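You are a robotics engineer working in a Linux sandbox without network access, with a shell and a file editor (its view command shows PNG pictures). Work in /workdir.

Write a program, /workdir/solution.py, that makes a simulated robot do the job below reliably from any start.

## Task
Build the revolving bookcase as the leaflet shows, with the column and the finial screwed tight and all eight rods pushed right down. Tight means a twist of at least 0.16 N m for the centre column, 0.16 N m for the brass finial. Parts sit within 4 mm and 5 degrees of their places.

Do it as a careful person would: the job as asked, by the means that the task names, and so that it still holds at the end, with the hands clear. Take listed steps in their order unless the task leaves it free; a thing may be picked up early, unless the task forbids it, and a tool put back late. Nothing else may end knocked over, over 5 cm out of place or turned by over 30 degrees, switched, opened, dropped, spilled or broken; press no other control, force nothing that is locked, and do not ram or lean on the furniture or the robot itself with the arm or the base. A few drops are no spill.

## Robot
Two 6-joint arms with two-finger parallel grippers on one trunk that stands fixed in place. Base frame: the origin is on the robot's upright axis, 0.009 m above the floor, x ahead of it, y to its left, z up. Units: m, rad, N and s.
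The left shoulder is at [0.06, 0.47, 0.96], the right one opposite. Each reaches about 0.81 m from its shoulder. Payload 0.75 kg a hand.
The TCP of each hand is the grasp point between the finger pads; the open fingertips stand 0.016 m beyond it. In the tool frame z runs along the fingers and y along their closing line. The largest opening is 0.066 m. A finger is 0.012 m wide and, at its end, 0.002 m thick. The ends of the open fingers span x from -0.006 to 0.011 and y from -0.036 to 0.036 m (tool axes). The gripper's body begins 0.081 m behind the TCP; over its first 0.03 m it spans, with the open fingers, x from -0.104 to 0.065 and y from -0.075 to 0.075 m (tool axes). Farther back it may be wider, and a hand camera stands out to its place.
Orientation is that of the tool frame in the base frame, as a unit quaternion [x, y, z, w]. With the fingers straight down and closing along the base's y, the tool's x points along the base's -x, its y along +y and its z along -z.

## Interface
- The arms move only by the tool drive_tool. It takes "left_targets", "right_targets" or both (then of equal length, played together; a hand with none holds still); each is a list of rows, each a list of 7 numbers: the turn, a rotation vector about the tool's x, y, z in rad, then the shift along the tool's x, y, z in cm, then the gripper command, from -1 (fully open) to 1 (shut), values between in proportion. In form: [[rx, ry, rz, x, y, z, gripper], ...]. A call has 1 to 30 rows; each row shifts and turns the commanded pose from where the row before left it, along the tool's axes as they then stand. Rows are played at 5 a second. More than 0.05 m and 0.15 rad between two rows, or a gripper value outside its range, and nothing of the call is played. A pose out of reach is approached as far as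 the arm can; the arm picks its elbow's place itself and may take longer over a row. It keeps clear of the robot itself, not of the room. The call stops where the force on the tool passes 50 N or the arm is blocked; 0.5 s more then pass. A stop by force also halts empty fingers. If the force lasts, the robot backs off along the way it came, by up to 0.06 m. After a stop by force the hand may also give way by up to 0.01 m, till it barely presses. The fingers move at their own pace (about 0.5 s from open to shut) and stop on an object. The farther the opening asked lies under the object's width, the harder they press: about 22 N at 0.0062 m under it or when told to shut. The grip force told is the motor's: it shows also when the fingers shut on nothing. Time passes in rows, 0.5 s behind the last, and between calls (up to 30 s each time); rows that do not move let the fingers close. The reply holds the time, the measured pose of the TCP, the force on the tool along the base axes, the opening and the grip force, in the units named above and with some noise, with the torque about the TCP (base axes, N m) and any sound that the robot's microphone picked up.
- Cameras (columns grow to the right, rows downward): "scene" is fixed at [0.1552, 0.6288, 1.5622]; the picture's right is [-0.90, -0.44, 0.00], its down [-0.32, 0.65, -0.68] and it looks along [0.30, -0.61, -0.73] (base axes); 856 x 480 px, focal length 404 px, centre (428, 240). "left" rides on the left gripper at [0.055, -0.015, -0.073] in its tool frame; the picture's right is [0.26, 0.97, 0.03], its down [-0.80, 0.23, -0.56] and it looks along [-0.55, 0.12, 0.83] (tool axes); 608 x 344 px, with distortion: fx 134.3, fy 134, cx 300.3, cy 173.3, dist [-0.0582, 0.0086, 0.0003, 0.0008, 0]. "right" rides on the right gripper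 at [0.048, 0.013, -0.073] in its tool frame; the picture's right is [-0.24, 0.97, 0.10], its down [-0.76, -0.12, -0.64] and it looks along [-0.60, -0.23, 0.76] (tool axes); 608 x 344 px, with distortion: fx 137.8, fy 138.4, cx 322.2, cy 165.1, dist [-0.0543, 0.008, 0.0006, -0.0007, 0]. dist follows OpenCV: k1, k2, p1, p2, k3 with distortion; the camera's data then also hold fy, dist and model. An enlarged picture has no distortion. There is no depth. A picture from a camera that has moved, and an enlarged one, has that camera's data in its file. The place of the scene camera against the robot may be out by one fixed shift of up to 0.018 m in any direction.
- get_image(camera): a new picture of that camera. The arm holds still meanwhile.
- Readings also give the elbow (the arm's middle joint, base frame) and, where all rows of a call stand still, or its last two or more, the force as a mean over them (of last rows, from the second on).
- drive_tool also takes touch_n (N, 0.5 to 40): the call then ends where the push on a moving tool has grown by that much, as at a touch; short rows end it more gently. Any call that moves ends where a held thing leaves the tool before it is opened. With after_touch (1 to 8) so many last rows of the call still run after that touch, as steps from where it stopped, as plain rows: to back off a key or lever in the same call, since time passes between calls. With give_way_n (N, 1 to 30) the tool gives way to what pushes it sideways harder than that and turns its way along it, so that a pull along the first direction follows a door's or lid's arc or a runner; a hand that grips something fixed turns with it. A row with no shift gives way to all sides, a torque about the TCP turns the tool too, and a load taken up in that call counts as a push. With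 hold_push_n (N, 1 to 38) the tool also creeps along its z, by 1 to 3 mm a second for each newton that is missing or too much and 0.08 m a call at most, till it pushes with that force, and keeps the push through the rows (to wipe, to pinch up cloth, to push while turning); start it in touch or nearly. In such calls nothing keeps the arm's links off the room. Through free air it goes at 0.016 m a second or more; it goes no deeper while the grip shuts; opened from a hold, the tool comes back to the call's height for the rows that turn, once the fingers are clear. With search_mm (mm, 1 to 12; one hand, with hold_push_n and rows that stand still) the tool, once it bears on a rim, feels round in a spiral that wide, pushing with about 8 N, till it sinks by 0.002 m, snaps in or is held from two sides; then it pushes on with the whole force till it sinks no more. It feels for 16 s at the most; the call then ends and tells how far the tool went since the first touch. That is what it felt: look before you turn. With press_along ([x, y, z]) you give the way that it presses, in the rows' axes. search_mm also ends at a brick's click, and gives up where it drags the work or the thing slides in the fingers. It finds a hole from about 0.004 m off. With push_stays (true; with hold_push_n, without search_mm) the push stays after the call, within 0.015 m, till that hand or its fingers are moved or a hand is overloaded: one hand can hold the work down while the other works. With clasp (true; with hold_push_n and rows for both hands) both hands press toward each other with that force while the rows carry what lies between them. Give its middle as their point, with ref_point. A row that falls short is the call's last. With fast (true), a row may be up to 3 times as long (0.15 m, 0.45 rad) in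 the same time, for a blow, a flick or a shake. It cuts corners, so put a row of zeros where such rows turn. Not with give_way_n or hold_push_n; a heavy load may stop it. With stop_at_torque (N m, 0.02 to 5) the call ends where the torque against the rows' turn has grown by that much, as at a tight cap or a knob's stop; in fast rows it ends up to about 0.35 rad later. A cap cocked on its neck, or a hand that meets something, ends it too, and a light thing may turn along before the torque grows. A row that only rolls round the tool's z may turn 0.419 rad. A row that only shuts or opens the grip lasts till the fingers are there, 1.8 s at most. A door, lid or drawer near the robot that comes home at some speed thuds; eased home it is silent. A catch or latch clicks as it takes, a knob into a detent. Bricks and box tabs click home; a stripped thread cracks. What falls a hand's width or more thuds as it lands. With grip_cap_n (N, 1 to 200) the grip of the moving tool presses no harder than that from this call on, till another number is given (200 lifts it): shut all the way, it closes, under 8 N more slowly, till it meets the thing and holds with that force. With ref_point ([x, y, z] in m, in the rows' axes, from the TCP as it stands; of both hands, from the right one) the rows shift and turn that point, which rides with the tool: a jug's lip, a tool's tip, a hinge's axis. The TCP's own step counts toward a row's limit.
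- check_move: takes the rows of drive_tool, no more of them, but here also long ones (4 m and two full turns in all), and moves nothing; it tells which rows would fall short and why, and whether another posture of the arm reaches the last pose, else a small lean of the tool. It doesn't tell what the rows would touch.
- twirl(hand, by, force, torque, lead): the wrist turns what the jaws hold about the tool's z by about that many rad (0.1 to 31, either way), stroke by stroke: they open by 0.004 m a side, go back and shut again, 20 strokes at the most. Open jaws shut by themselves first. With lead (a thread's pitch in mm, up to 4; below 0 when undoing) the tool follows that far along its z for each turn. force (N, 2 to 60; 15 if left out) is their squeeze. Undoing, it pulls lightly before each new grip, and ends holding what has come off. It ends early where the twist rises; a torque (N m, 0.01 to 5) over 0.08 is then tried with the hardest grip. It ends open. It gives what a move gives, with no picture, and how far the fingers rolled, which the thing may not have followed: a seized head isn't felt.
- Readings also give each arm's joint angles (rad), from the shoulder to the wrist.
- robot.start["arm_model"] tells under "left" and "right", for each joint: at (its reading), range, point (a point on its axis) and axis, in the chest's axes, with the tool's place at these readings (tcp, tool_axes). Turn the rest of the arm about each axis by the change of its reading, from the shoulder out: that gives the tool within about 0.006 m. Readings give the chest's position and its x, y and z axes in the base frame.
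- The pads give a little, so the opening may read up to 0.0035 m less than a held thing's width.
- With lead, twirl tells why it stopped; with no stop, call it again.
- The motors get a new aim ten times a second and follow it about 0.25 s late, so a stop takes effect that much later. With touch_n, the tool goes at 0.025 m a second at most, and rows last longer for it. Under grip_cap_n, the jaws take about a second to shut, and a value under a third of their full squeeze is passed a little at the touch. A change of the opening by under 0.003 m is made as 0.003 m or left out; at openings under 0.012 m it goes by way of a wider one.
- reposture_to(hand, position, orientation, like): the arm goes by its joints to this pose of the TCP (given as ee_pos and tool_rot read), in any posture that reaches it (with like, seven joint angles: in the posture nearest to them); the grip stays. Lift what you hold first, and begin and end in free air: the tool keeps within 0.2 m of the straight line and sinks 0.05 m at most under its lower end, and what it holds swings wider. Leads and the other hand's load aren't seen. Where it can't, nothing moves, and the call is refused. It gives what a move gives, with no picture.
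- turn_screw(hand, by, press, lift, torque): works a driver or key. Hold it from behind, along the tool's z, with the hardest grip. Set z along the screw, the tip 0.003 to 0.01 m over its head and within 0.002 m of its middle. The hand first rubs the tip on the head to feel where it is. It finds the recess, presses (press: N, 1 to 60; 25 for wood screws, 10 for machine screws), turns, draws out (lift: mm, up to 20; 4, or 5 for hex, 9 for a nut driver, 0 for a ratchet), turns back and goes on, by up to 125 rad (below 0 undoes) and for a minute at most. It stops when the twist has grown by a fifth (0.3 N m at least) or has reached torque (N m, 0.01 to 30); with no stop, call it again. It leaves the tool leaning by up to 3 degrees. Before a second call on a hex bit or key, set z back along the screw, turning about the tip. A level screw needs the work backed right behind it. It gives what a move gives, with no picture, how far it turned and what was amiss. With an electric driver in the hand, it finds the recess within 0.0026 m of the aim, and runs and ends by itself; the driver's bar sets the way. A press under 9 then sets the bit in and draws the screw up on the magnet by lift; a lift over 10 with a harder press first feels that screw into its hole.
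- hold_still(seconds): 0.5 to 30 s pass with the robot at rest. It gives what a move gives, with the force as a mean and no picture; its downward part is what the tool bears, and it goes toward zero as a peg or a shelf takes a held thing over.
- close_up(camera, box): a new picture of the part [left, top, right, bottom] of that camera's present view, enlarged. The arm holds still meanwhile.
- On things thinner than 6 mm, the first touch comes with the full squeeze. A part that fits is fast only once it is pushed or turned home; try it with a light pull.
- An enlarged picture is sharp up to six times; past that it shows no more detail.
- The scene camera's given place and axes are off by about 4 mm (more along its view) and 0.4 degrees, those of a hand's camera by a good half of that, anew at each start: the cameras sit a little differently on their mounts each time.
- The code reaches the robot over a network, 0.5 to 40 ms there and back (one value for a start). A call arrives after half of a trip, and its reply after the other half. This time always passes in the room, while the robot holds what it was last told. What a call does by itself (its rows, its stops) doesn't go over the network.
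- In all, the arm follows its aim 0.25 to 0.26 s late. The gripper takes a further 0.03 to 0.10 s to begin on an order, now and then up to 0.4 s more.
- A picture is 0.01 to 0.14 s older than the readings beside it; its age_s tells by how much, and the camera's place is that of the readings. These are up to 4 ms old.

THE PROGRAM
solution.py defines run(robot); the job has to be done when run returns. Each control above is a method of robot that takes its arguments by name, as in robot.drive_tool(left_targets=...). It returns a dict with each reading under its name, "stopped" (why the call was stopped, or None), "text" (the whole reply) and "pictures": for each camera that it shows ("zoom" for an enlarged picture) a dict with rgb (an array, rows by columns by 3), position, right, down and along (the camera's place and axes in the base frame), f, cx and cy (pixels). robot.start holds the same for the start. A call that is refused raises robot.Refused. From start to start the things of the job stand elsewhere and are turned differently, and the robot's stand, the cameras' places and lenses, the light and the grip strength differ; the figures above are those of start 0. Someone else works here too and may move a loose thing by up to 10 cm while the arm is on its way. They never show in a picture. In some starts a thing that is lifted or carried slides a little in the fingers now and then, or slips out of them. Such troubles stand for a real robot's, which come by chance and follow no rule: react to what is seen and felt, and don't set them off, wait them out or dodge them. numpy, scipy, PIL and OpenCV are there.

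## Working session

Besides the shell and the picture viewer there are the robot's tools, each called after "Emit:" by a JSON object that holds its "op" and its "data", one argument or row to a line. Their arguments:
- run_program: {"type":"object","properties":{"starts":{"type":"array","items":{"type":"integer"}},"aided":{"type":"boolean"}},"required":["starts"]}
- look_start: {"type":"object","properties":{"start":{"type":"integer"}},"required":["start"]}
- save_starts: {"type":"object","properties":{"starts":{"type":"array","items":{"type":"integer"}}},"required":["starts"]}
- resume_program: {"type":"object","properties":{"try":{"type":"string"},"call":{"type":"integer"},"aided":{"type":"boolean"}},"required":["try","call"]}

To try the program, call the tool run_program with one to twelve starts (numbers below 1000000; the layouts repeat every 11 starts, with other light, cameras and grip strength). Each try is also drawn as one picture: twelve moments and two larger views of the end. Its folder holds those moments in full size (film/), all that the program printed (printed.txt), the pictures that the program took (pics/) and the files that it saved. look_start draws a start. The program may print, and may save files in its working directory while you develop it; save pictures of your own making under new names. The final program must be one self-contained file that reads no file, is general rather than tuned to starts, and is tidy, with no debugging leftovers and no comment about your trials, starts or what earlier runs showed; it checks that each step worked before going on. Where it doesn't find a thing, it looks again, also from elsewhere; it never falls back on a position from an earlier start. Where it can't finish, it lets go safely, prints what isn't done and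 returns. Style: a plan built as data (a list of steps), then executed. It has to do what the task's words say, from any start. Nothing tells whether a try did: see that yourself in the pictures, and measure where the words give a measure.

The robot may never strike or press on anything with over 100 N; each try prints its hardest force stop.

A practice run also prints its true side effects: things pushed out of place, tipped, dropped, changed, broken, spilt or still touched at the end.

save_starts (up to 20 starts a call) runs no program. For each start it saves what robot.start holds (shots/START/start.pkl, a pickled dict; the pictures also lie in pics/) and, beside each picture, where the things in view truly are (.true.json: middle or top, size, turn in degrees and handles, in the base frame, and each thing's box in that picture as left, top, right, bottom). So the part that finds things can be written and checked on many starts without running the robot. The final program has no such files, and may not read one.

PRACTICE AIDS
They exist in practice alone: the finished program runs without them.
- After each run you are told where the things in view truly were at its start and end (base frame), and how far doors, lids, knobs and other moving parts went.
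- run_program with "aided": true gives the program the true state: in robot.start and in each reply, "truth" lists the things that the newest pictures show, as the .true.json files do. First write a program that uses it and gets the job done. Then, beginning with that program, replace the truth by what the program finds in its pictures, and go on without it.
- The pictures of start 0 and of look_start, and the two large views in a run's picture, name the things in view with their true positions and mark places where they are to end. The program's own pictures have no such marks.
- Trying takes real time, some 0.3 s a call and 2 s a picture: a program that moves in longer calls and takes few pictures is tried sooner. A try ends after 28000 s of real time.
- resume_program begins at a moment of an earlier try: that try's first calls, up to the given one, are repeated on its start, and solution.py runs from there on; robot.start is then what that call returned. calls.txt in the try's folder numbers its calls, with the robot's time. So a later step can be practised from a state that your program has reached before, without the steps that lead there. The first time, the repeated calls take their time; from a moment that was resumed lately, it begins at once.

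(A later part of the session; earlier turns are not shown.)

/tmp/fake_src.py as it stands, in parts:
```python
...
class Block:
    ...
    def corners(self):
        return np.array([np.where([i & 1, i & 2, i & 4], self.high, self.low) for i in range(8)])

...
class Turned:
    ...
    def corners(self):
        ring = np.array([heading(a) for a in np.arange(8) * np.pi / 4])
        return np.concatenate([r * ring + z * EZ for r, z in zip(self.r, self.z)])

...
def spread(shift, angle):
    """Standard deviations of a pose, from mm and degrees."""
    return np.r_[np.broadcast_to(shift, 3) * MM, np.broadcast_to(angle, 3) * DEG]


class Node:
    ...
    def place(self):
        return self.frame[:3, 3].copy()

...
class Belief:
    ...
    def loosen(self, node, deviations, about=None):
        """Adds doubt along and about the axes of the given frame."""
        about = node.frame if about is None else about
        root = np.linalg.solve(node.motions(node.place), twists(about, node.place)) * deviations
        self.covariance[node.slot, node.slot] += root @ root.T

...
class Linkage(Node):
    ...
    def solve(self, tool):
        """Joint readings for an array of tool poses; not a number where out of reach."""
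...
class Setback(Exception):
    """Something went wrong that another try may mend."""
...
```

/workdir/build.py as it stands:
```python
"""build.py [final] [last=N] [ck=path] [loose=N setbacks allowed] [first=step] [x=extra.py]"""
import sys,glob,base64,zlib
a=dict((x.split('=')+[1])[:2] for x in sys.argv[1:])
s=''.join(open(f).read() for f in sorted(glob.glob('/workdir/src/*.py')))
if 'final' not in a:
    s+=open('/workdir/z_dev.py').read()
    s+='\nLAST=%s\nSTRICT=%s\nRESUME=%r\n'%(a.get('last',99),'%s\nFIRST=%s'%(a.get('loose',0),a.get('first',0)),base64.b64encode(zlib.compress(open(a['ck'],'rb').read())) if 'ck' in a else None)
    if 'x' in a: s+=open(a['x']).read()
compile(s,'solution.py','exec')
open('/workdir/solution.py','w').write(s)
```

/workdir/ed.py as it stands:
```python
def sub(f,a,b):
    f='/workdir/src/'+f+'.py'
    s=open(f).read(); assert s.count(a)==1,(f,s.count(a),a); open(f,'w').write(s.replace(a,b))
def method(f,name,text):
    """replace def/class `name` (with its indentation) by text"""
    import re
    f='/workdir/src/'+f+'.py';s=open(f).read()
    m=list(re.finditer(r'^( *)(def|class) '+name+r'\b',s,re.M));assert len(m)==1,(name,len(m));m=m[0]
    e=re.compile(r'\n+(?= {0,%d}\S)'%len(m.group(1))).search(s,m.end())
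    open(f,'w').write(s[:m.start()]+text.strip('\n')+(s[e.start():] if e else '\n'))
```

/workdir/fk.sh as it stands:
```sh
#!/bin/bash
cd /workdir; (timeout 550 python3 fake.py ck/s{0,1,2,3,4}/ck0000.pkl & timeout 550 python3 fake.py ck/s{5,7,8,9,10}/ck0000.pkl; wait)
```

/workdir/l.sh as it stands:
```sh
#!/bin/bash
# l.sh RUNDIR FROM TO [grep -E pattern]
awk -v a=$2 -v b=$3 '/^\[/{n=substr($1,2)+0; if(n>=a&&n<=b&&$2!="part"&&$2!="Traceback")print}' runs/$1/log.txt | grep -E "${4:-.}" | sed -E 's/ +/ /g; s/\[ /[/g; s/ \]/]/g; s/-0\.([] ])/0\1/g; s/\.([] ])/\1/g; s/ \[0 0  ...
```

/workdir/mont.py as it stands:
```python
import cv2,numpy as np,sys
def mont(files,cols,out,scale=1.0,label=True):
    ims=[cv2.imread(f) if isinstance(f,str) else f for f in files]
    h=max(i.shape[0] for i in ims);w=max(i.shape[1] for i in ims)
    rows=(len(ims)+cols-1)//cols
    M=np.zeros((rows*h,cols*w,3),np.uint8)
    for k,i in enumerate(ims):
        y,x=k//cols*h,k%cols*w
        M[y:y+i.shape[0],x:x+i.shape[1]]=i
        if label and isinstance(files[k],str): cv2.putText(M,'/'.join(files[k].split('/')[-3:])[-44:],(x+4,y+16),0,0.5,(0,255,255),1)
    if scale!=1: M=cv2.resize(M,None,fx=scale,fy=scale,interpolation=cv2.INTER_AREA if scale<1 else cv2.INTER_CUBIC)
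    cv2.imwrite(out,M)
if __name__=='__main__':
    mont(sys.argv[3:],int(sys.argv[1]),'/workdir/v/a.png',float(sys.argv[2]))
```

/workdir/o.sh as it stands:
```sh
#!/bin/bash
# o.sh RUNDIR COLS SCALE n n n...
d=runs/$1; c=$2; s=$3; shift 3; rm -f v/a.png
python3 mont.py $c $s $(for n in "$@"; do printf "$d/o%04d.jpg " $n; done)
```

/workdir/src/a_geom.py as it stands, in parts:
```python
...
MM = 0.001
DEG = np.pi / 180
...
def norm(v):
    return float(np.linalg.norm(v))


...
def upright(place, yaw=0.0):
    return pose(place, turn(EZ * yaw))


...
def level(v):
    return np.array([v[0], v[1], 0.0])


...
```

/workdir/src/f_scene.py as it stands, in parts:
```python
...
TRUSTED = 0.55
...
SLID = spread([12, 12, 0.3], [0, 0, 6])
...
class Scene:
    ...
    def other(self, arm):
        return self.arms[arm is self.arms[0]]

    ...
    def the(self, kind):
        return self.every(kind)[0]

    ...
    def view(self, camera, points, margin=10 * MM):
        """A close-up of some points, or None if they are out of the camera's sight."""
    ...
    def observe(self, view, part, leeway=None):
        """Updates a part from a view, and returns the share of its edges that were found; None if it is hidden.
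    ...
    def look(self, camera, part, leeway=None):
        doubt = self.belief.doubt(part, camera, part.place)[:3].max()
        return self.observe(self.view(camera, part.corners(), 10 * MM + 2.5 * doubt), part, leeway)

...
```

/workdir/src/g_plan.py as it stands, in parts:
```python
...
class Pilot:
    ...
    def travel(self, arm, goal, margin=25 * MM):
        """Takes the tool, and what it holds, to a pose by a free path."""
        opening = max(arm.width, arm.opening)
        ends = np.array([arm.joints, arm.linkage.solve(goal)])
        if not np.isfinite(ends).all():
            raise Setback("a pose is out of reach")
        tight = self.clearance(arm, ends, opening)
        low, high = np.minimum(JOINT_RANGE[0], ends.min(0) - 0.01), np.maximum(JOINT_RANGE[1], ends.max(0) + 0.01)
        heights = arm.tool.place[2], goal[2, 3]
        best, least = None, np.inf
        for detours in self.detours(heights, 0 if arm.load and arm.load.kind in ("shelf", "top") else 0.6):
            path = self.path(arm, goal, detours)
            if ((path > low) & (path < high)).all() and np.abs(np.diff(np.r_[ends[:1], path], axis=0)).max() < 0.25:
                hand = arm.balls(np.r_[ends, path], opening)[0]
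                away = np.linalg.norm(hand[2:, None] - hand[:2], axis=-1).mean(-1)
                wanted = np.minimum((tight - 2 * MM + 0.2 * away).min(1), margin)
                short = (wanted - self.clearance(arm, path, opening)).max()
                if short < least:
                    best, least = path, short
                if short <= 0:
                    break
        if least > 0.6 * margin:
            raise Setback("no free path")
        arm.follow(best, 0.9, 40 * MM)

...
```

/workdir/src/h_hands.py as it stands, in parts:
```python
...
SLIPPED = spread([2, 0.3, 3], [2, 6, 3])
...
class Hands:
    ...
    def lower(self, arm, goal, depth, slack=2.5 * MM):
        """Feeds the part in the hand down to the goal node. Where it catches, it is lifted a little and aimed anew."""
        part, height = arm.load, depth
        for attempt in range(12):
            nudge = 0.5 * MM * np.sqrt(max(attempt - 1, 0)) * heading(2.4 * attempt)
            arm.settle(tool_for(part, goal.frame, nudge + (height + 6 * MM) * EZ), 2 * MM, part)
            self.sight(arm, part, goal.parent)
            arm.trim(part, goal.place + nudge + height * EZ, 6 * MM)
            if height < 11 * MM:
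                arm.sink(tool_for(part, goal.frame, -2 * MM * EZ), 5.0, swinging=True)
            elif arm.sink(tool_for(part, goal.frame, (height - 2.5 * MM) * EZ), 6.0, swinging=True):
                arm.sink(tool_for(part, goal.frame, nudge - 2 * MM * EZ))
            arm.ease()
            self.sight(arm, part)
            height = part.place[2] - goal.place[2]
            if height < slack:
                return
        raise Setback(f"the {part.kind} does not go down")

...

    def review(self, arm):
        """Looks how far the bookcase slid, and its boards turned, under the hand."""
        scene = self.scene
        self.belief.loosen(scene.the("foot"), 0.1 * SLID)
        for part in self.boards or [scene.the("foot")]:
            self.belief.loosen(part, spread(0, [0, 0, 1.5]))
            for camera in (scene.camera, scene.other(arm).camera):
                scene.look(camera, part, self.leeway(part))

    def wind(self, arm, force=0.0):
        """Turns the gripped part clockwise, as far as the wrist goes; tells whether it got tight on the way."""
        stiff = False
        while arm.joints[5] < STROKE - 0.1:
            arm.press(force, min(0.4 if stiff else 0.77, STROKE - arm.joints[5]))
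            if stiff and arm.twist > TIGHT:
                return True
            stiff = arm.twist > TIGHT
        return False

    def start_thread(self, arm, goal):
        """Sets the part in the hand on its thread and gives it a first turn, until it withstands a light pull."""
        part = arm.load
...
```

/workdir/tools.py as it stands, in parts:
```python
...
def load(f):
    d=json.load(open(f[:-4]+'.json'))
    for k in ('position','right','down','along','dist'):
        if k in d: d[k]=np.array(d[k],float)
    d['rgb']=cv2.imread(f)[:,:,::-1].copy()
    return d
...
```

```bash
cd /workdir && ./l.sh 024_start8 653 1400 'STEP|sink|take|revolve|SETB|!' | cut -c1-120 | head -50; ls runs/024_start8/ck*
```

```text
[653] STEP 9 partition 3 in its groove t 0 cpu 1
[653] take partition [522 226.4 744.7] left 1.26 dir [-17 0 -98] [-.7 0 147.4]
[686] sink False {'swinging': True} miss [-2.6 -.8 -10.9] push -3 [-1, 5] F [1.8 -1.5 5]
[716] sink True {'swinging': True} miss [1.3 1.9 -.1] push -0 [-1, -1, 0, 3, 2, 3, 5] F [-3 3.3 5.7]
[728] STEP 10 partition 4 in its groove t 1165 cpu 3
[728] revolve -90
[728] take partition [293.4 21.5 783.1] left 1.41 dir [0 0 -100] [19 0 147.1]
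[747] take partition [570.3 227.7 744.4] left .28 dir [-17 0 -98] [-.7 0 147.5]
[786] sink False {'swinging': True} miss [-2 4 -11] push -2 [-1, 0, 5] F [-1.3 2.3 5]
[802] sink False {'swinging': True} miss [-.2 .4 -11.6] push -1 [-1, 0, 5] F [-3.3 4.8 5]
[819] sink False {'swinging': True} miss [1.2 .9 -11] push -1 [-1, 3, 6] F [-2.1 3.9 6.3]
[837] sink False {'swinging': True} miss [1.1 -2.2 -11.7] push -1 [0, 1, 3, 6] F [-1.8 1 6.2]
[860] sink False {'swinging': True} miss [2.4 0 -11.3] push -0 [-1, 1, 5] F [-.7 1.1 5]
[877] sink False {'swinging': True} miss [-1.8 2.9 -11.3] push -2 [-2, 0, 2, 7] F [-2.3 3 6.7]
[898] sink False {'swinging': True} miss [-.5 -.4 -11.3] push -2 [-1, 0, 3, 7] F [-2.6 2.1 7.6]
[912] sink True {'swinging': True} miss [-.9 2.6 -.5] push -3 [-1, -1, 2] F [-1.9 3.2 2.6]
[914] sink False {} miss [-4 7.8 -10.7] push 2 [4, 15] F [-1.6 .6 14.6]
[931] sink False {'swinging': True} miss [-3.6 1.6 -11.3] push -2 [-1, -1, 2, 6] F [-1 2.1 6]
[947] sink False {'swinging': True} miss [-3.8 3.7 -10.8] push -1 [0, 0, 3, 5] F [-.3 1.8 5]
[967] sink False {'swinging': True} miss [.5 1.7 -11.4] push -2 [0, -1, 4] F [-1.2 1.7 3.7]
[986] sink False {'swinging': True} miss [-1.5 -1.8 -11.2] push -3 [-2, 0, 1, 5] F [-2.9 3.6 5.2]
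[989] SETBACK the partition does not go down lower <- slot_partition <- act
[991] STEP 10 partition 4 in its groove t 1473 cpu 19
[1011] sink False {'swinging': True} miss [.3 -.1 -11.1] push -1 [-1, 0, 3, 7] F [-2.2 1.9 7.2]
[1028] sink False {'swinging': True} miss [-1.4 3 -10.9] push -2 [-1, 0, 1, 4] F [-1.2 1.9 4.1]
[1043] sink False {'swinging': True} miss [.2 2.8 -11] push -1 [-2, 0, 3, 6] F [-1.2 .6 6.2]
[1067] sink False {'swinging': True} miss [-1.4 3.8 -10.9] push -0 [-1, 0, 5, 10] F [-4.7 4.9 10.2]
[1082] sink False {'swinging': True} miss [1.8 .6 -11.4] push -3 [-1, -2, 1, 5] F [-1.5 1.7 5.4]
[1098] sink False {'swinging': True} miss [-2.9 2.5 -11.1] push -2 [-2, 0, 0, 6] F [-3.4 4.4 6.1]
[1116] sink False {'swinging': True} miss [-.6 -1 -11.4] push -1 [0, 0, 5] F [-3.4 4.7 4.8]
[1135] sink True {'swinging': True} miss [-1.6 5.2 -.5] push -3 [1, 0, 2, 4] F [-1.7 3.3 4.5]
[1137] sink False {} miss [-3.3 10 -10.4] push 4 [5, 17] F [-2.4 .8 17.3]
[1157] sink False {'swinging': True} miss [-.7 .4 -11] push -1 [-1, 0, 5] F [-3.2 4.1 5.1]
[1175] sink False {'swinging': True} miss [1.3 .1 -11] push -1 [0, 0, 2, 5] F [-1.9 3 5.1]
[1192] sink False {'swinging': True} miss [-1.6 6.2 -11] push -1 [0, 0, 3, 7] F [-2.6 3.5 7.6]
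[1210] sink False {'swinging': True} miss [-1.2 -1.4 -11.2] push -3 [0, 1, 4] F [-2.1 3.7 4.2]
[1213] SETBACK the partition does not go down lower <- slot_partition <- act
[1215] STEP 10 partition 4 in its groove t 1708 cpu 31
[1240] sink False {'swinging': True} miss [-.6 .7 -9.7] push -1 [0, 0, 3, 6] F [-3.6 5.2 6.4]
[1255] sink False {'swinging': True} miss [-.7 .9 -9.9] push -3 [0, -1, 3] F [-2.2 2.1 2.7]
[1278] sink False {'swinging': True} miss [.9 1 -9.2] push 0 [0, 1, 5, 9] F [-2.1 3 8.9]
[1296] sink False {'swinging': True} miss [-.1 -1.2 -1.6] push -1 [0, 0, 2, 0, 4, 6] F [-3.7 5.2 6.7]
[1305] STEP 11 partitions upright t 1800 cpu 35
[1332] SETBACK the partition is not where it was confirm <- examine <- straighten <- act
[1335] STEP 11 partitions upright t 1857 cpu 36
[1362] SETBACK the partition is not where it was confirm <- examine <- straighten <- act
runs/024_start8/ck0653.pkl
runs/024_start8/ck0728.pkl
runs/024_start8/ck0989.pkl
runs/024_start8/ck0991.pkl
runs/024_start8/ck1213.pkl
runs/024_start8/ck1215.pkl
runs/024_start8/ck1305.pkl
runs/024_start8/ck1332.pkl
runs/024_start8/ck1335.pkl
runs/024_start8/ck1362.pkl
```

View /workdir/runs/024_start8/film.png

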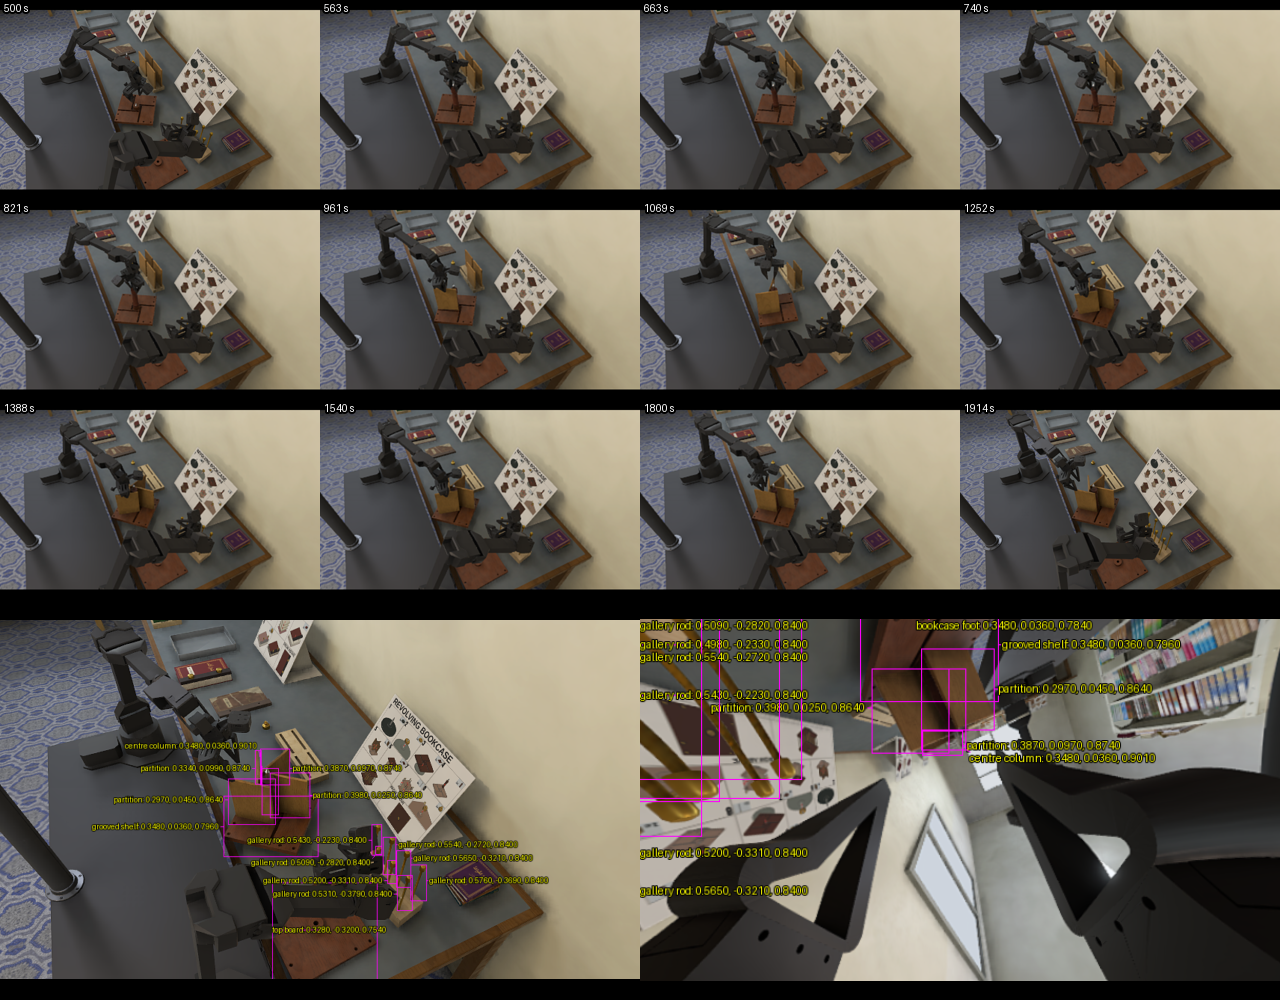

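```bash
cd /workdir && ./l.sh 024_start8 716 747 | cut -c1-120; ./l.sh 024_start8 720 720 >/dev/null; cat > dd.py <<'EOF'
import pickle,sys,numpy as np
np.set_printoptions(precision=1,suppress=True,linewidth=200)
for d in pickle.load(open('runs/%s/data.pkl'%sys.argv[1],'rb')):
    if int(sys.argv[2])<=d['n']<=int(sys.argv[3]): print(d['n'],d['h'][0],'q',np.degrees(d['q']),'lead',np.round(1000*(d['aim']-d['q'])).astype(int),'F',d['f'],d['tq'],'w %.1f'%(1000*d['w']))
EOF
python3 dd.py 024_start8 738 745 | sed -E 's/ +/ /g'; ls runs/024_start8/o07[2-7]*.jpg | tr '\n' ' ' | sed 's/runs.024_start8.o0//g'; ./o.sh 024_start8 3 0.6 727 746 747
```

```text
[716] sink True {'swinging': True} miss [1.3 1.9 -.1] push -0 [-1, -1, 0, 3, 2, 3, 5] F [-3 3.3 5.7]
[718] obs left partition .69 (.69 n46 s.8) (.80 n46 s.5) [.2 .2 -.1] [.1 0 0]
[719] obs scene partition .76 (.76 n124 s.5) [.1 0 0] [0 -.1 0]
[723] trim 4 off [.4 -.1 .3]
[725] jaws left 32.2 moved [.6 -1.2 .2] F [1.2 -1.6 .8]
[726] glide left [394.3 51.4 978.4] miss [-.4 .1 4] [-.1 -.1 .2] F [.1 .1 -2.2] w 32.2 
[727] obs scene shelf .76 (.76 n428 s.7) [-.5 .1 0] [0 0 .2]
[728] obs right shelf .74 (.74 n268 s1.2) (.73 n268 s.9) [-.3 -.2 0] [0 0 -.1]
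[728] STEP 10 partition 4 in its groove t 1165 cpu 3
[728] revolve -90
[728] take partition [293.4 21.5 783.1] left 1.41 dir [0 0 -100] [19 0 147.1]
[729] travel left [274.2 22.6 980.2] miss [2.3 .7 -.6] q [-65 31 60 1 90 -47] cpu .0
[730] obs left partition .06 (.06 n185 s.9) (.32 n181 s3.7)
[731] obs scene partition .71 (.50 n326 s4.0) (.71 n301 s4.4) [1.4 -.6 2.7] [-5.8 1.9 1.2]
[732] glide left [280.4 36.7 967.6] miss [-1.9 1 -.9] [-.1 -.1 .1] F [2.3 -5.1 .9] w 32.2 
[733] obs left partition .43 (.43 n184 s2.1) (.42 n181 s1.5)
[734] obs scene partition .65 (.65 n239 s2.0) (.68 n238 s1.9) [.4 -.2 .4] [0 -.1 .2]
[735] glide left [280.4 36.4 937] miss [-.6 .4 -1.4] [.3 .2 -.1] F [.4 -.8 1.4] w 32.2 
[736] obs left partition .37 (.37 n184 s2.1) (.37 n179 s1.2)
[737] obs scene partition .70 (.70 n211 s1.9) (.76 n212 s1.7) [.2 -.1 .4] [0 0 .3]
[738] trim 1 off [.1 -.3 .5]
[739] jaws left 7.5 moved [-.7 -1 .2] F [-.3 -1.4 .3]
[744] jaws left 32.2 moved [-.1 0 .1] F [-1.1 1.4 -1.1]
[745] glide left [340 101.1 977.1] miss [-.7 -.3 1.2] [0 -.2 -.2] F [0 -.2 -2.1] w 32.2 
[746] obs scene shelf .02 (.02 n543 s.5) (.04 n706 s2.8)
[747] obs right shelf .02 (.02 n291 s.7) (.02 n294 s.4)
[747] take partition [570.3 227.7 744.4] left .28 dir [-17 0 -98] [-.7 0 147.5]
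738 l q [-61.4 26.9 75.8 -3.4 74.8 -44.5] lead [-3 20 3 1 0 1] F [-0.6 1.3 0.3] [-0.04, 0.01, 0.0] w 32.2
739 l q [-61.5 26.9 75.8 -3.6 74.6 -44.3] lead [-2 20 3 4 3 -3] F [-0.3 -1.4 0.3] [0.16, 0.03, -0.11] w 7.5
740 l q [-58.4 23.5 81.3 -5.1 74.6 -11.2] lead [ 4 -19 6 5 7 9] F [ 2.1 -4.6 -0.5] [-0.14, -0.03, 0.04] w 7.2
741 l q [-54.5 23.4 81.4 -4.4 77.5 23.4] lead [ 1 19 -5 6 0 -7] F [-3.6 3.2 -1.4] [-0.08, -0.08, -0.07] w 7.2
742 l q [-51.4 26.6 75.8 -2.5 81.5 55.5] lead [ 3 20 -1 4 -4 1] F [-3.5 3.7 -1.6] [-0.07, -0.11, -0.07] w 7.2
743 l q [-51.5 26.7 75.5 -2.5 81.9 55.5] lead [ 1 -2 6 0 -6 1] F [-1.4 1.4 -1.8] [-0.06, -0.05, -0.04] w 7.2
744 l q [-51.5 26.7 75.5 -2.5 81.9 55.5] lead [ 1 -1 6 0 -6 1] F [-1.1 1.4 -1.1] [-0.07, -0.07, -0.01] w 32.2
745 l q [-51.3 25.5 69.9 -2.6 88.8 55.1] lead [ -2 -22 -6 2 5 -2] F [ 0. -0.2 -2.1] [-0.07, -0.06, 0.0] w 32.2
727.jpg 728.jpg 730.jpg 731.jpg 733.jpg 734.jpg 736.jpg 737.jpg 746.jpg 747.jpg 750.jpg 752.jpg 754.jpg 763.jpg 764.jpg 767.jpg 768.jpg 769.jpg 770.jpg 771.jpg 772.jpg 776.jpg 777.jpg 778.jpg 779.jpg 
```

View /workdir/v/a.png

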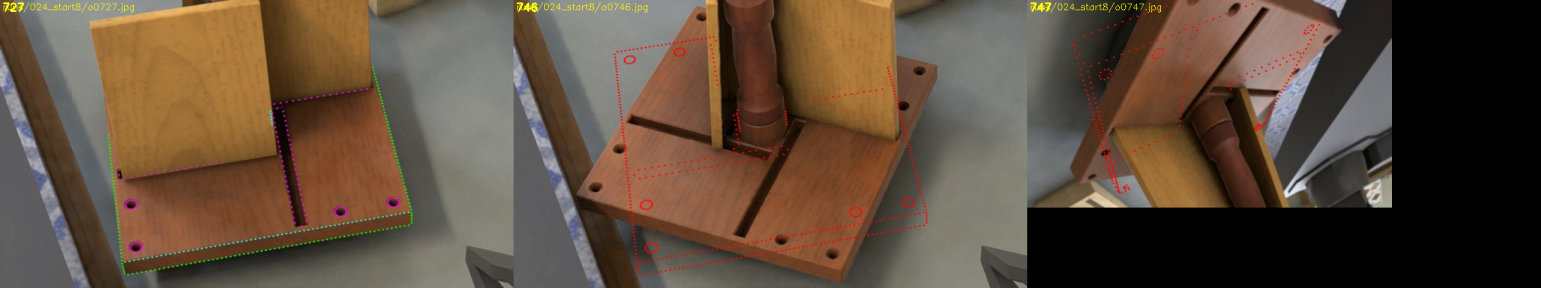

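```bash
cd /workdir && ./l.sh 024_start8 664 716 | grep -vE "obs (left|right) shelf|obs (left|right) part" | cut -c1-120; ./o.sh 024_start8 3 0.6 $(./l.sh 024_start8 664 716 'obs scene shelf' | sed -E 's/\[([0-9]+).*/\1/' | head -3) 730 731 737
```

```text
[664] glide left [522.3 226.1 940.6] miss [1 -.8 2] [-.1 -.1 -.3] F [.1 -.1 -2.9] w 7.2 
[666] obs scene partition .87 (.87 n238 s3.0) [.6 -2.7 .1] [-1 -.2 -.2]
[667] travel left [426.7 47.2 960.3] miss [.6 .6 -1.9] q [-51 38 52 5 81 -22] cpu .0
[670] obs scene partition .77 (.77 n288 s1.1) [-.1 0 .1] [0 0 .1]
[671] obs scene shelf .82 (.82 n467 s2.7) [-.2 -.3 -.2] [-.1 0 .2]
[674] glide left [423.3 60.7 952.5] miss [-1.1 .7 2.8] [0 -.2 -.2] F [4.6 -5.4 0] w 7.2 
[675] glide left [393.3 52.2 944.4] miss [-1.6 .2 1] [-.1 0 -.1] F [4 -4.9 -.2] w 7.2 
[678] obs scene partition .83 (.83 n195 s.5) [.3 -.1 0] [0 -.1 0]
[679] obs scene shelf .82 (.82 n437 s1.9) [0 -.1 0]
[684] trim 3 off [.7 -1.1 4.9]
[686] sink False {'swinging': True} miss [-2.6 -.8 -10.9] push -3 [-1, 5] F [1.8 -1.5 5]
[689] obs scene partition .83 (.83 n187 s2.1) [.3 -.2 .1] [0 .1 .2]
[690] glide left [394.3 51.9 944.9] miss [-.2 -3.4 5.9] [-.4 0 0] F [.1 .7 -1.9] w 7.2 
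[691] glide left [394.3 51.9 944.9] miss [-.2 -.7 -.3] [-.2 .1 -.1] F [-1.1 1.4 -2.2] w 7.2 
[694] obs scene partition .72 (.72 n197 s.6) (.72 n196 s.2) [-.1 -.2 .1] [-.1 0 .1]
[695] obs scene shelf .82 (.82 n441 s2.1) [0 -.1 0]
[709] trim 12 off [.4 -1.5 6.8]
[716] sink True {'swinging': True} miss [1.3 1.9 -.1] push -0 [-1, -1, 0, 3, 2, 3, 5] F [-3 3.3 5.7]
```

View /workdir/v/a.png

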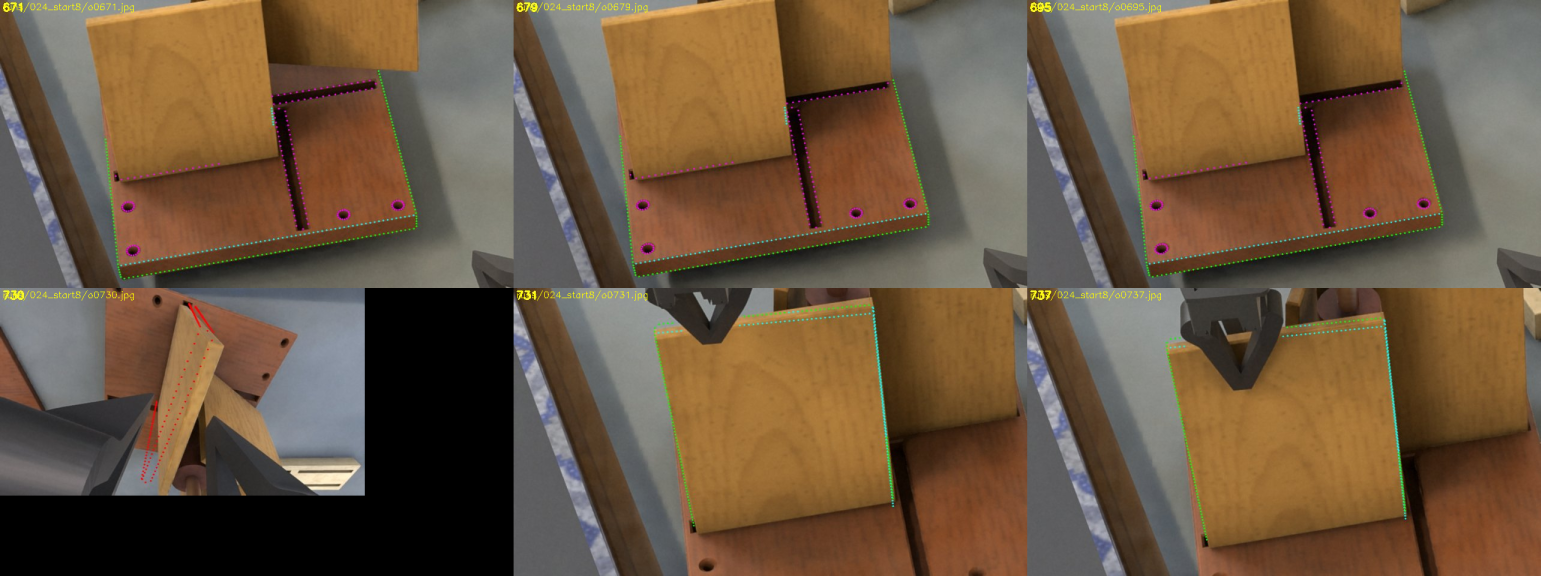

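```bash
cd /workdir && ./l.sh 024_start8 653 670 | cut -c1-120 | grep -E "travel|shelf"; for r in 023 024; do ls runs/${r}_start8 | grep -v -E "^o0|^ck" | tr '\n' ' '; grep -E "^ *(310|311|466|481|482|483|598|653|654)\b" runs/${r}_start8/calls.txt | cut -c1-120; done; head -3 runs/024_start8/calls.txt
```

```text
[654] travel left [522.5 225.7 942.2] miss [-.5 .3 -3.5] q [-24 33 64 -10 79 65] cpu .0
[667] travel left [426.7 47.2 960.3] miss [.6 .6 -1.9] q [-51 38 52 5 81 -22] cpu .0
[669] obs left shelf .85 (.08 n94 s.2) (.85 n95 s3.6) [-.5 -.6 0] [-.2 0 16.2]
calls.txt data.pkl film film.png log.txt pics printed.txt solution.py 310 499.6 s close_up
311 502.0 s drive_tool
466 829.6 s close_up
481 868.1 s drive_tool
482 868.1 s close_up
483 868.2 s close_up
598 989.7 s close_up
653 1069.7 s close_up
654 1075.5 s drive_tool
calls.txt data.pkl film film.png log.txt o1001.jpg o1002.jpg o1003.jpg o1004.jpg o1005.jpg o1006.jpg o1013.jpg o1014.jpg o1016.jpg o1017.jpg o1018.jpg o1019.jpg o1020.jpg o1021.jpg o1030.jpg o1031.jpg o1033.jpg o1034.jpg o1035.jpg o1036.jpg o1037.jpg o1038.jpg o1045.jpg o1046.jpg o1048.jpg o1049.jpg o1050.jpg o1051.jpg o1052.jpg o1053.jpg o1069.jpg o1070.jpg o1072.jpg o1073.jpg o1074.jpg o1075.jpg o1076.jpg o1077.jpg o1084.jpg o1085.jpg o1087.jpg o1088.jpg o1089.jpg o1090.jpg o1091.jpg o1092.jpg o1100.jpg o1101.jpg o1103.jpg o1104.jpg o1105.jpg o1106.jpg o1107.jpg o1108.jpg o1118.jpg o1119.jpg o1121.jpg o1122.jpg o1123.jpg o1124.jpg o1125.jpg o1126.jpg o1139.jpg o1140.jpg o1143.jpg o1144.jpg o1145.jpg o1146.jpg o1147.jpg o1148.jpg o1159.jpg o1160.jpg o1162.jpg o1163.jpg o1164.jpg o1165.jpg o1166.jpg o1167.jpg o1177.jpg o1178.jpg o1180.jpg o1181.jpg o1182.jpg o1183.jpg o1184.jpg o1185.jpg o1194.jpg o1195.jpg o1197.jpg o1198.jpg o1199.jpg o1200.jpg o1201.jpg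 o1202.jpg o1212.jpg o1213.jpg o1217.jpg o1218.jpg o1219.jpg o1220.jpg o1221.jpg o1222.jpg o1226.jpg o1227.jpg o1228.jpg o1229.jpg o1230.jpg o1231.jpg o1242.jpg o1243.jpg o1245.jpg o1246.jpg o1247.jpg o1248.jpg o1249.jpg o1250.jpg o1257.jpg o1258.jpg o1260.jpg o1261.jpg o1262.jpg o1263.jpg o1264.jpg o1265.jpg o1280.jpg o1281.jpg o1283.jpg o1284.jpg o1285.jpg o1286.jpg o1287.jpg o1288.jpg o1298.jpg o1299.jpg o1304.jpg o1305.jpg o1306.jpg o1307.jpg o1308.jpg o1309.jpg o1310.jpg o1311.jpg o1315.jpg o1316.jpg o1317.jpg o1320.jpg o1321.jpg o1322.jpg o1325.jpg o1326.jpg o1327.jpg o1331.jpg o1332.jpg o1336.jpg o1337.jpg o1338.jpg o1339.jpg o1343.jpg o1344.jpg o1345.jpg o1349.jpg o1350.jpg o1351.jpg o1355.jpg o1356.jpg o1357.jpg o1361.jpg o1362.jpg pics printed.txt solution.py 310 499.6 s close_up
311 502.0 s drive_tool
466 828.6 s close_up
481 867.1 s drive_tool
482 867.2 s close_up
483 867.2 s close_up
598 988.3 s close_up
653 1069.0 s close_up
654 1074.7 s drive_tool
1 6.5 s drive_tool
2 13.1 s drive_tool
3 18.8 s drive_tool
```

```bash
cd /workdir && cat > /tmp/e4.py <<'EOF'
import sys;sys.path.insert(0,'/workdir')
from ed import *
sub('g_plan','''        heights = arm.tool.place[2], goal[2, 3]
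        best, least = None, np.inf
        for detours in self.detours(heights, 0 if arm.load and arm.load.kind in ("shelf", "top") else 0.6):
            path = self.path(arm, goal, detours)
''','''        best, least = None, np.inf
        for path in self.routes(arm, goal):
''')
method('g_plan','detours','''
    def routes(self, arm, goal):
        """Paths to a pose, the plainest first. Boards are kept level."""
        heights, ends = (arm.tool.place[2], goal[2, 3]), np.array([arm.joints, arm.linkage.solve(goal)])
        most_lean = 0 if arm.load and arm.load.kind in ("shelf", "top") else 0.6
        yield self.path(arm, goal, [])
        for rise, pull in itertools.product(np.arange(0, 0.21, 0.04), (0, 0.06, 0.12)):
            yield self.path(arm, goal, [(share, max(heights) + rise, pull, 0) for share in (0, 1)])
        for count in range(500):
            shares = np.sort(np.clip(self.random.uniform([-0.2, 0, 0.7], [0.3, 1, 1.2]), 0, 1))
            rise, pull, lean = self.random.random((3, 1)) * self.random.uniform(0.2, 1, (3, 3)) * [[0.35], [0.3], [most_lean]]
            yield self.path(arm, goal, list(zip(shares, np.interp(shares, (0, 1), heights) + rise, pull - 0.04, lean)))
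            if most_lean and (count > 150 or not arm.load):
                knots = ends[[0, 0, 1, 1]]
                knots[1:3] += self.random.random() * self.random.uniform([-0.3, -0.9, -0.5, -0.3, -0.5, -0.3], [0.3, 0, 0.7, 0.3, 0.5, 0.3], (2, 6))
                yield np.concatenate([np.linspace(a, b, 2 + int(norm((b - a) * [30, 30, 25, 12, 12, 8])))[1:] for a, b in zip(knots, knots[1:])])
''')
method('h_hands','review','''
    def review(self, arm):
        """Looks how far the bookcase slid, and its boards turned, under the hand."""
        scene = self.scene
        self.belief.loosen(scene.the("foot"), 0.1 * SLID)
        for part in self.boards or [scene.the("foot")]:
            self.belief.loosen(part, spread(0, [0, 0, 1.5]))
            views = [scene.view(camera, part.corners(), 30 * MM) for camera in (scene.camera, scene.other(arm).camera)]
            if max(scene.observe(view, part, self.leeway(part)) or 0 for view in views) < TRUSTED:
                self.reacquire(part, views)

    def reacquire(self, board, views):
        """Finds a board of the bookcase that has turned or slid a long way."""
        start, slid = board.offset, self.leeway(self.scene.the("foot"))
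        self.belief.loosen(board, spread(0, [0, 0, 5]))
        for angle in sorted(np.arange(-40, 41, 10) * DEG, key=abs):
            board.offset = start @ upright(np.zeros(3), angle)
            if any((self.scene.observe(view, board, slid) or 0) >= TRUSTED for view in views):
                return
        board.offset = start
''')
method('h_hands','sight','''
    def sight(self, arm, part, host=None):
        """Updates the part in the hand, and the part that is to take it, from every camera that looks their way."""
        scene, leeway = self.scene, self.leeway(part)
        self.belief.loosen(part, 0.1 * SLIPPED, leeway[2])
        cameras = [arm.camera, scene.camera] + [scene.other(arm).camera] * bool(host)
        if host and max(scene.look(camera, host, self.leeway(host)) or 0 for camera in cameras) < TRUSTED:
            self.review(arm)
        for _ in range(2):
            if max(scene.look(camera, part, leeway) or 0 for camera in cameras) >= TRUSTED:
                return
            self.belief.loosen(part, 1.5 * SLIPPED, leeway[2])
        raise Setback(f"the {part.kind} is not as it was in the fingers")
''')
sub('f_scene','part.corners(), 10 * MM + 2.5 * doubt)','part.corners(), 15 * MM + 2.5 * doubt)')
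sub('h_hands','            if height < 11 * MM:','            if min(height, depth) < 11 * MM:')
EOF
python3 /tmp/e4.py; ./fk.sh
```

```text
ck/s5/ck0000.pkl ok 644 cpu 12 [340.5  32.  736.5]
ck/s7/ck0000.pkl ok 603 cpu 18 [351.3  40.  738.1]
ck/s8/ck0000.pkl ok 579 cpu 12 [346.4  36.  736.6]
ck/s9/ck0000.pkl ok 596 cpu 12 [341.9  32.  738.3]
ck/s10/ck0000.pkl ok 617 cpu 14 [340.1  32.  737.1]
ck/s0/ck0000.pkl ok 598 cpu 13 [338.8  32.  735.8]
ck/s1/ck0000.pkl ok 600 cpu 13 [352.7  40.  738.8]
ck/s2/ck0000.pkl ok 634 cpu 11 [339.2  32.  737.5]
ck/s3/ck0000.pkl ok 586 cpu 14 [335.8  28.  737.1]
ck/s4/ck0000.pkl ok 585 cpu 18 [338.5  32.  736.8]
```

```bash
cd /workdir && python3 build.py loose=3
```

```text
(no output)
```

Emit:
{"op": "run_program", "data": {
  "starts": [11,13,16,6]
}}

```text
start 11: the program ran to its end; ended at 978 s after 586 calls; force stops 0; side effects: none; picture: runs/025_start11/film.png
truly, at the start (base frame, m): bookcase foot middle [0.53, -0.109, 0.774], turned 161.0 degrees; bearing ring middle [0.274, -0.015, 0.735], turned -139.0 degrees; grooved shelf middle [0.351, 0.274, 0.75], turned -85.0 degrees; partition middle [0.539, 0.309, 0.815], turned -80.0 degrees; partition middle [0.585, 0.318, 0.815], turned -80.0 degrees; partition middle [0.563, 0.175, 0.815], turned -80.0 degrees; partition middle [0.609, 0.183, 0.815], turned -80.0 degrees; top board middle [0.333, -0.352, 0.744], turned -92.0 degrees; gallery rod middle [0.514, -0.269, 0.828], turned -77.0 degrees; gallery rod middle [0.558, -0.259, 0.828], turned -77.0 degrees; gallery rod middle [0.525, -0.316, 0.828], turned -77.0 degrees; gallery rod middle [0.569, -0.306, 0.828], turned -77.0 degrees; gallery rod middle [0.537, -0.364, 0.828], turned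 -77.0 degrees; gallery rod middle [0.58, -0.354, 0.828], turned -77.0 degrees; gallery rod middle [0.548, -0.412, 0.828], turned -77.0 degrees; gallery rod middle [0.591, -0.401, 0.828], turned -77.0 degrees
truly, at the end (base frame, m): bookcase foot middle [0.343, 0.028, 0.774], turned 162.0 degrees; bearing ring middle [0.343, 0.028, 0.761], turned -134.0 degrees; grooved shelf middle [0.343, 0.028, 0.785], turned -113.0 degrees; partition middle [0.539, 0.309, 0.815], turned -80.0 degrees; partition middle [0.585, 0.318, 0.815], turned -80.0 degrees; partition middle [0.563, 0.175, 0.815], turned -80.0 degrees; partition middle [0.609, 0.183, 0.815], turned -80.0 degrees; top board middle [0.333, -0.352, 0.744], turned -92.0 degrees; gallery rod middle [0.514, -0.269, 0.828], turned -77.0 degrees; gallery rod middle [0.558, -0.259, 0.828], turned -77.0 degrees; gallery rod middle [0.525, -0.316, 0.828], turned -77.0 degrees; gallery rod middle [0.569, -0.306, 0.828], turned -77.0 degrees; gallery rod middle [0.537, -0.364, 0.828], turned -77.0 degrees; gallery rod middle [0.58, -0.354, 0.828], turned -77.0 degrees; gallery rod middle [0.548, -0.412, 0.828], turned -77.0 degrees; gallery rod middle [0.591, -0.401, 0.828], turned -77.0 degrees
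partition 1 in its groove: the partition is not where it was
partition 1 in its groove: the partition is not where it was
partition 1 in its groove: the partition is not where it was
FAILED RuntimeError('the partition is not where it was')

start 13: the program ran to its end; ended at 832 s after 496 calls; force stops 0; side effects: none; picture: runs/025_start13/film.png
truly, at the start (base frame, m): bookcase foot middle [0.545, -0.105, 0.776], turned -130.0 degrees; bearing ring middle [0.424, -0.283, 0.738], turned 14.0 degrees; grooved shelf middle [0.413, 0.197, 0.752], turned -99.0 degrees; partition middle [0.605, 0.239, 0.817], turned -84.0 degrees; partition middle [0.652, 0.244, 0.817], turned -84.0 degrees; partition middle [0.62, 0.104, 0.817], turned -84.0 degrees; partition middle [0.666, 0.109, 0.817], turned -84.0 degrees; top board middle [0.395, -0.455, 0.746], turned -93.0 degrees; gallery rod middle [0.573, -0.29, 0.83], turned -98.0 degrees; gallery rod middle [0.617, -0.297, 0.83], turned -98.0 degrees; gallery rod middle [0.566, -0.339, 0.83], turned -98.0 degrees; gallery rod middle [0.61, -0.345, 0.83], turned -98.0 degrees; gallery rod middle [0.559, -0.387, 0.83], turned -98.0 degrees; gallery rod middle [0.603, -0.393, 0.83], turned -98.0 degrees; gallery rod middle [0.552, -0.435, 0.83], turned -98.0 degrees; gallery rod middle [0.596, -0.441, 0.83], turned -98.0 degrees
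truly, at the end (base frame, m): bookcase foot middle [0.339, -0.04, 0.776], turned -144.0 degrees; bearing ring middle [0.339, -0.04, 0.763], turned 38.0 degrees; grooved shelf middle [0.338, -0.039, 0.787], turned -122.0 degrees; partition middle [0.605, 0.239, 0.817], turned -84.0 degrees; partition middle [0.652, 0.244, 0.817], turned -84.0 degrees; partition middle [0.62, 0.104, 0.817], turned -84.0 degrees; partition middle [0.666, 0.109, 0.817], turned -84.0 degrees; top board middle [0.395, -0.455, 0.746], turned -93.0 degrees; gallery rod middle [0.573, -0.29, 0.83], turned -98.0 degrees; gallery rod middle [0.617, -0.297, 0.83], turned -98.0 degrees; gallery rod middle [0.566, -0.339, 0.83], turned -98.0 degrees; gallery rod middle [0.61, -0.345, 0.83], turned -98.0 degrees; gallery rod middle [0.559, -0.387, 0.83], turned -98.0 degrees; gallery rod middle [0.603, -0.393, 0.83], turned -98.0 degrees; gallery rod middle [0.552, -0.435, 0.83], turned -98.0 degrees; gallery rod middle [0.596, -0.441, 0.83], turned -98.0 degrees
shelf on the spindle: the fingers missed the shelf
partition 1 in its groove: the partition is not where it was
partition 1 in its groove: the partition is not where it was
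FAILED RuntimeError('the partition is not where it was')

start 16: the program ran to its end; ended at 37 s after 35 calls; force stops 0; side effects: none; picture: runs/025_start16/film.png
truly, at the start (base frame, m): bookcase foot middle [0.541, -0.154, 0.789], turned -99.0 degrees; bearing ring middle [0.383, -0.139, 0.751], turned -19.0 degrees; grooved shelf middle [0.367, 0.204, 0.766], turned -79.0 degrees; partition middle [0.597, 0.195, 0.83], turned -109.0 degrees; partition middle [0.641, 0.18, 0.83], turned -109.0 degrees; partition middle [0.553, 0.068, 0.83], turned -109.0 degrees; partition middle [0.597, 0.053, 0.83], turned -109.0 degrees; top board middle [0.391, -0.406, 0.76], turned -84.0 degrees; gallery rod middle [0.558, -0.291, 0.843], turned -96.0 degrees; gallery rod middle [0.602, -0.296, 0.843], turned -96.0 degrees; gallery rod middle [0.556, -0.338, 0.843], turned -96.0 degrees; gallery rod middle [0.597, -0.345, 0.843], turned -96.0 degrees; gallery rod middle [0.551, -0.389, 0.843], turned -96.0 degrees; gallery rod middle [0.592, -0.392, 0.843], turned -96.0 degrees; gallery rod middle [0.546, -0.434, 0.843], turned -96.0 degrees; gallery rod middle [0.588, -0.438, 0.843], turned -96.0 degrees
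truly, at the end (base frame, m): bookcase foot middle [0.541, -0.154, 0.789], turned -99.0 degrees; bearing ring middle [0.383, -0.139, 0.751], turned -19.0 degrees; grooved shelf middle [0.367, 0.204, 0.766], turned -79.0 degrees; partition middle [0.597, 0.195, 0.83], turned -109.0 degrees; partition middle [0.641, 0.18, 0.83], turned -109.0 degrees; partition middle [0.553, 0.068, 0.83], turned -109.0 degrees; partition middle [0.597, 0.053, 0.83], turned -109.0 degrees; top board middle [0.391, -0.406, 0.76], turned -84.0 degrees; gallery rod middle [0.558, -0.291, 0.843], turned -96.0 degrees; gallery rod middle [0.602, -0.296, 0.843], turned -96.0 degrees; gallery rod middle [0.556, -0.338, 0.843], turned -96.0 degrees; gallery rod middle [0.597, -0.345, 0.843], turned -96.0 degrees; gallery rod middle [0.551, -0.389, 0.843], turned -96.0 degrees; gallery rod middle [0.592, -0.392, 0.843], turned -96.0 degrees; gallery rod middle [0.546, -0.434, 0.843], turned -96.0 degrees; gallery rod middle [0.588, -0.438, 0.843], turned -96.0 degrees
find the parts: the stand is nowhere to be seen
find the parts: the stand is nowhere to be seen
find the parts: the stand is nowhere to be seen
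FAILED RuntimeError('the stand is nowhere to be seen')

start 6: the program ran to its end; ended at 32 s after 33 calls; force stops 0; side effects: none; picture: runs/025_start6/film.png
truly, at the start (base frame, m): bookcase foot middle [0.507, 0.05, 0.781], turned -171.0 degrees; bearing ring middle [0.337, 0.05, 0.743], turned -158.0 degrees; grooved shelf middle [0.323, 0.388, 0.758], turned -88.0 degrees; partition middle [0.51, 0.408, 0.822], turned -87.0 degrees; partition middle [0.556, 0.411, 0.822], turned -87.0 degrees; partition middle [0.518, 0.273, 0.822], turned -87.0 degrees; partition middle [0.564, 0.276, 0.822], turned -87.0 degrees; top board middle [0.34, -0.238, 0.752], turned 93.0 degrees; gallery rod middle [0.493, -0.136, 0.835], turned -91.0 degrees; gallery rod middle [0.538, -0.137, 0.835], turned -91.0 degrees; gallery rod middle [0.492, -0.184, 0.835], turned -91.0 degrees; gallery rod middle [0.537, -0.185, 0.835], turned -91.0 degrees; gallery rod middle [0.491, -0.232, 0.835], turned -91.0 degrees; gallery rod middle [0.536, -0.233, 0.835], turned -91.0 degrees; gallery rod middle [0.49, -0.28, 0.835], turned -91.0 degrees; gallery rod middle [0.535, -0.281, 0.835], turned -91.0 degrees
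truly, at the end (base frame, m): bookcase foot middle [0.507, 0.05, 0.781], turned -171.0 degrees; bearing ring middle [0.337, 0.05, 0.743], turned -158.0 degrees; grooved shelf middle [0.323, 0.388, 0.758], turned -88.0 degrees; partition middle [0.51, 0.408, 0.822], turned -87.0 degrees; partition middle [0.556, 0.411, 0.822], turned -87.0 degrees; partition middle [0.518, 0.273, 0.822], turned -87.0 degrees; partition middle [0.564, 0.276, 0.822], turned -87.0 degrees; top board middle [0.34, -0.238, 0.752], turned 93.0 degrees; gallery rod middle [0.493, -0.136, 0.835], turned -91.0 degrees; gallery rod middle [0.538, -0.137, 0.835], turned -91.0 degrees; gallery rod middle [0.492, -0.184, 0.835], turned -91.0 degrees; gallery rod middle [0.537, -0.185, 0.835], turned -91.0 degrees; gallery rod middle [0.491, -0.232, 0.835], turned -91.0 degrees; gallery rod middle [0.536, -0.233, 0.835], turned -91.0 degrees; gallery rod middle [0.49, -0.28, 0.835], turned -91.0 degrees; gallery rod middle [0.535, -0.281, 0.835], turned -91.0 degrees
find the parts: the ring is nowhere to be seen
find the parts: the ring is nowhere to be seen
find the parts: the ring is nowhere to be seen
FAILED RuntimeError('the ring is nowhere to be seen')
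```

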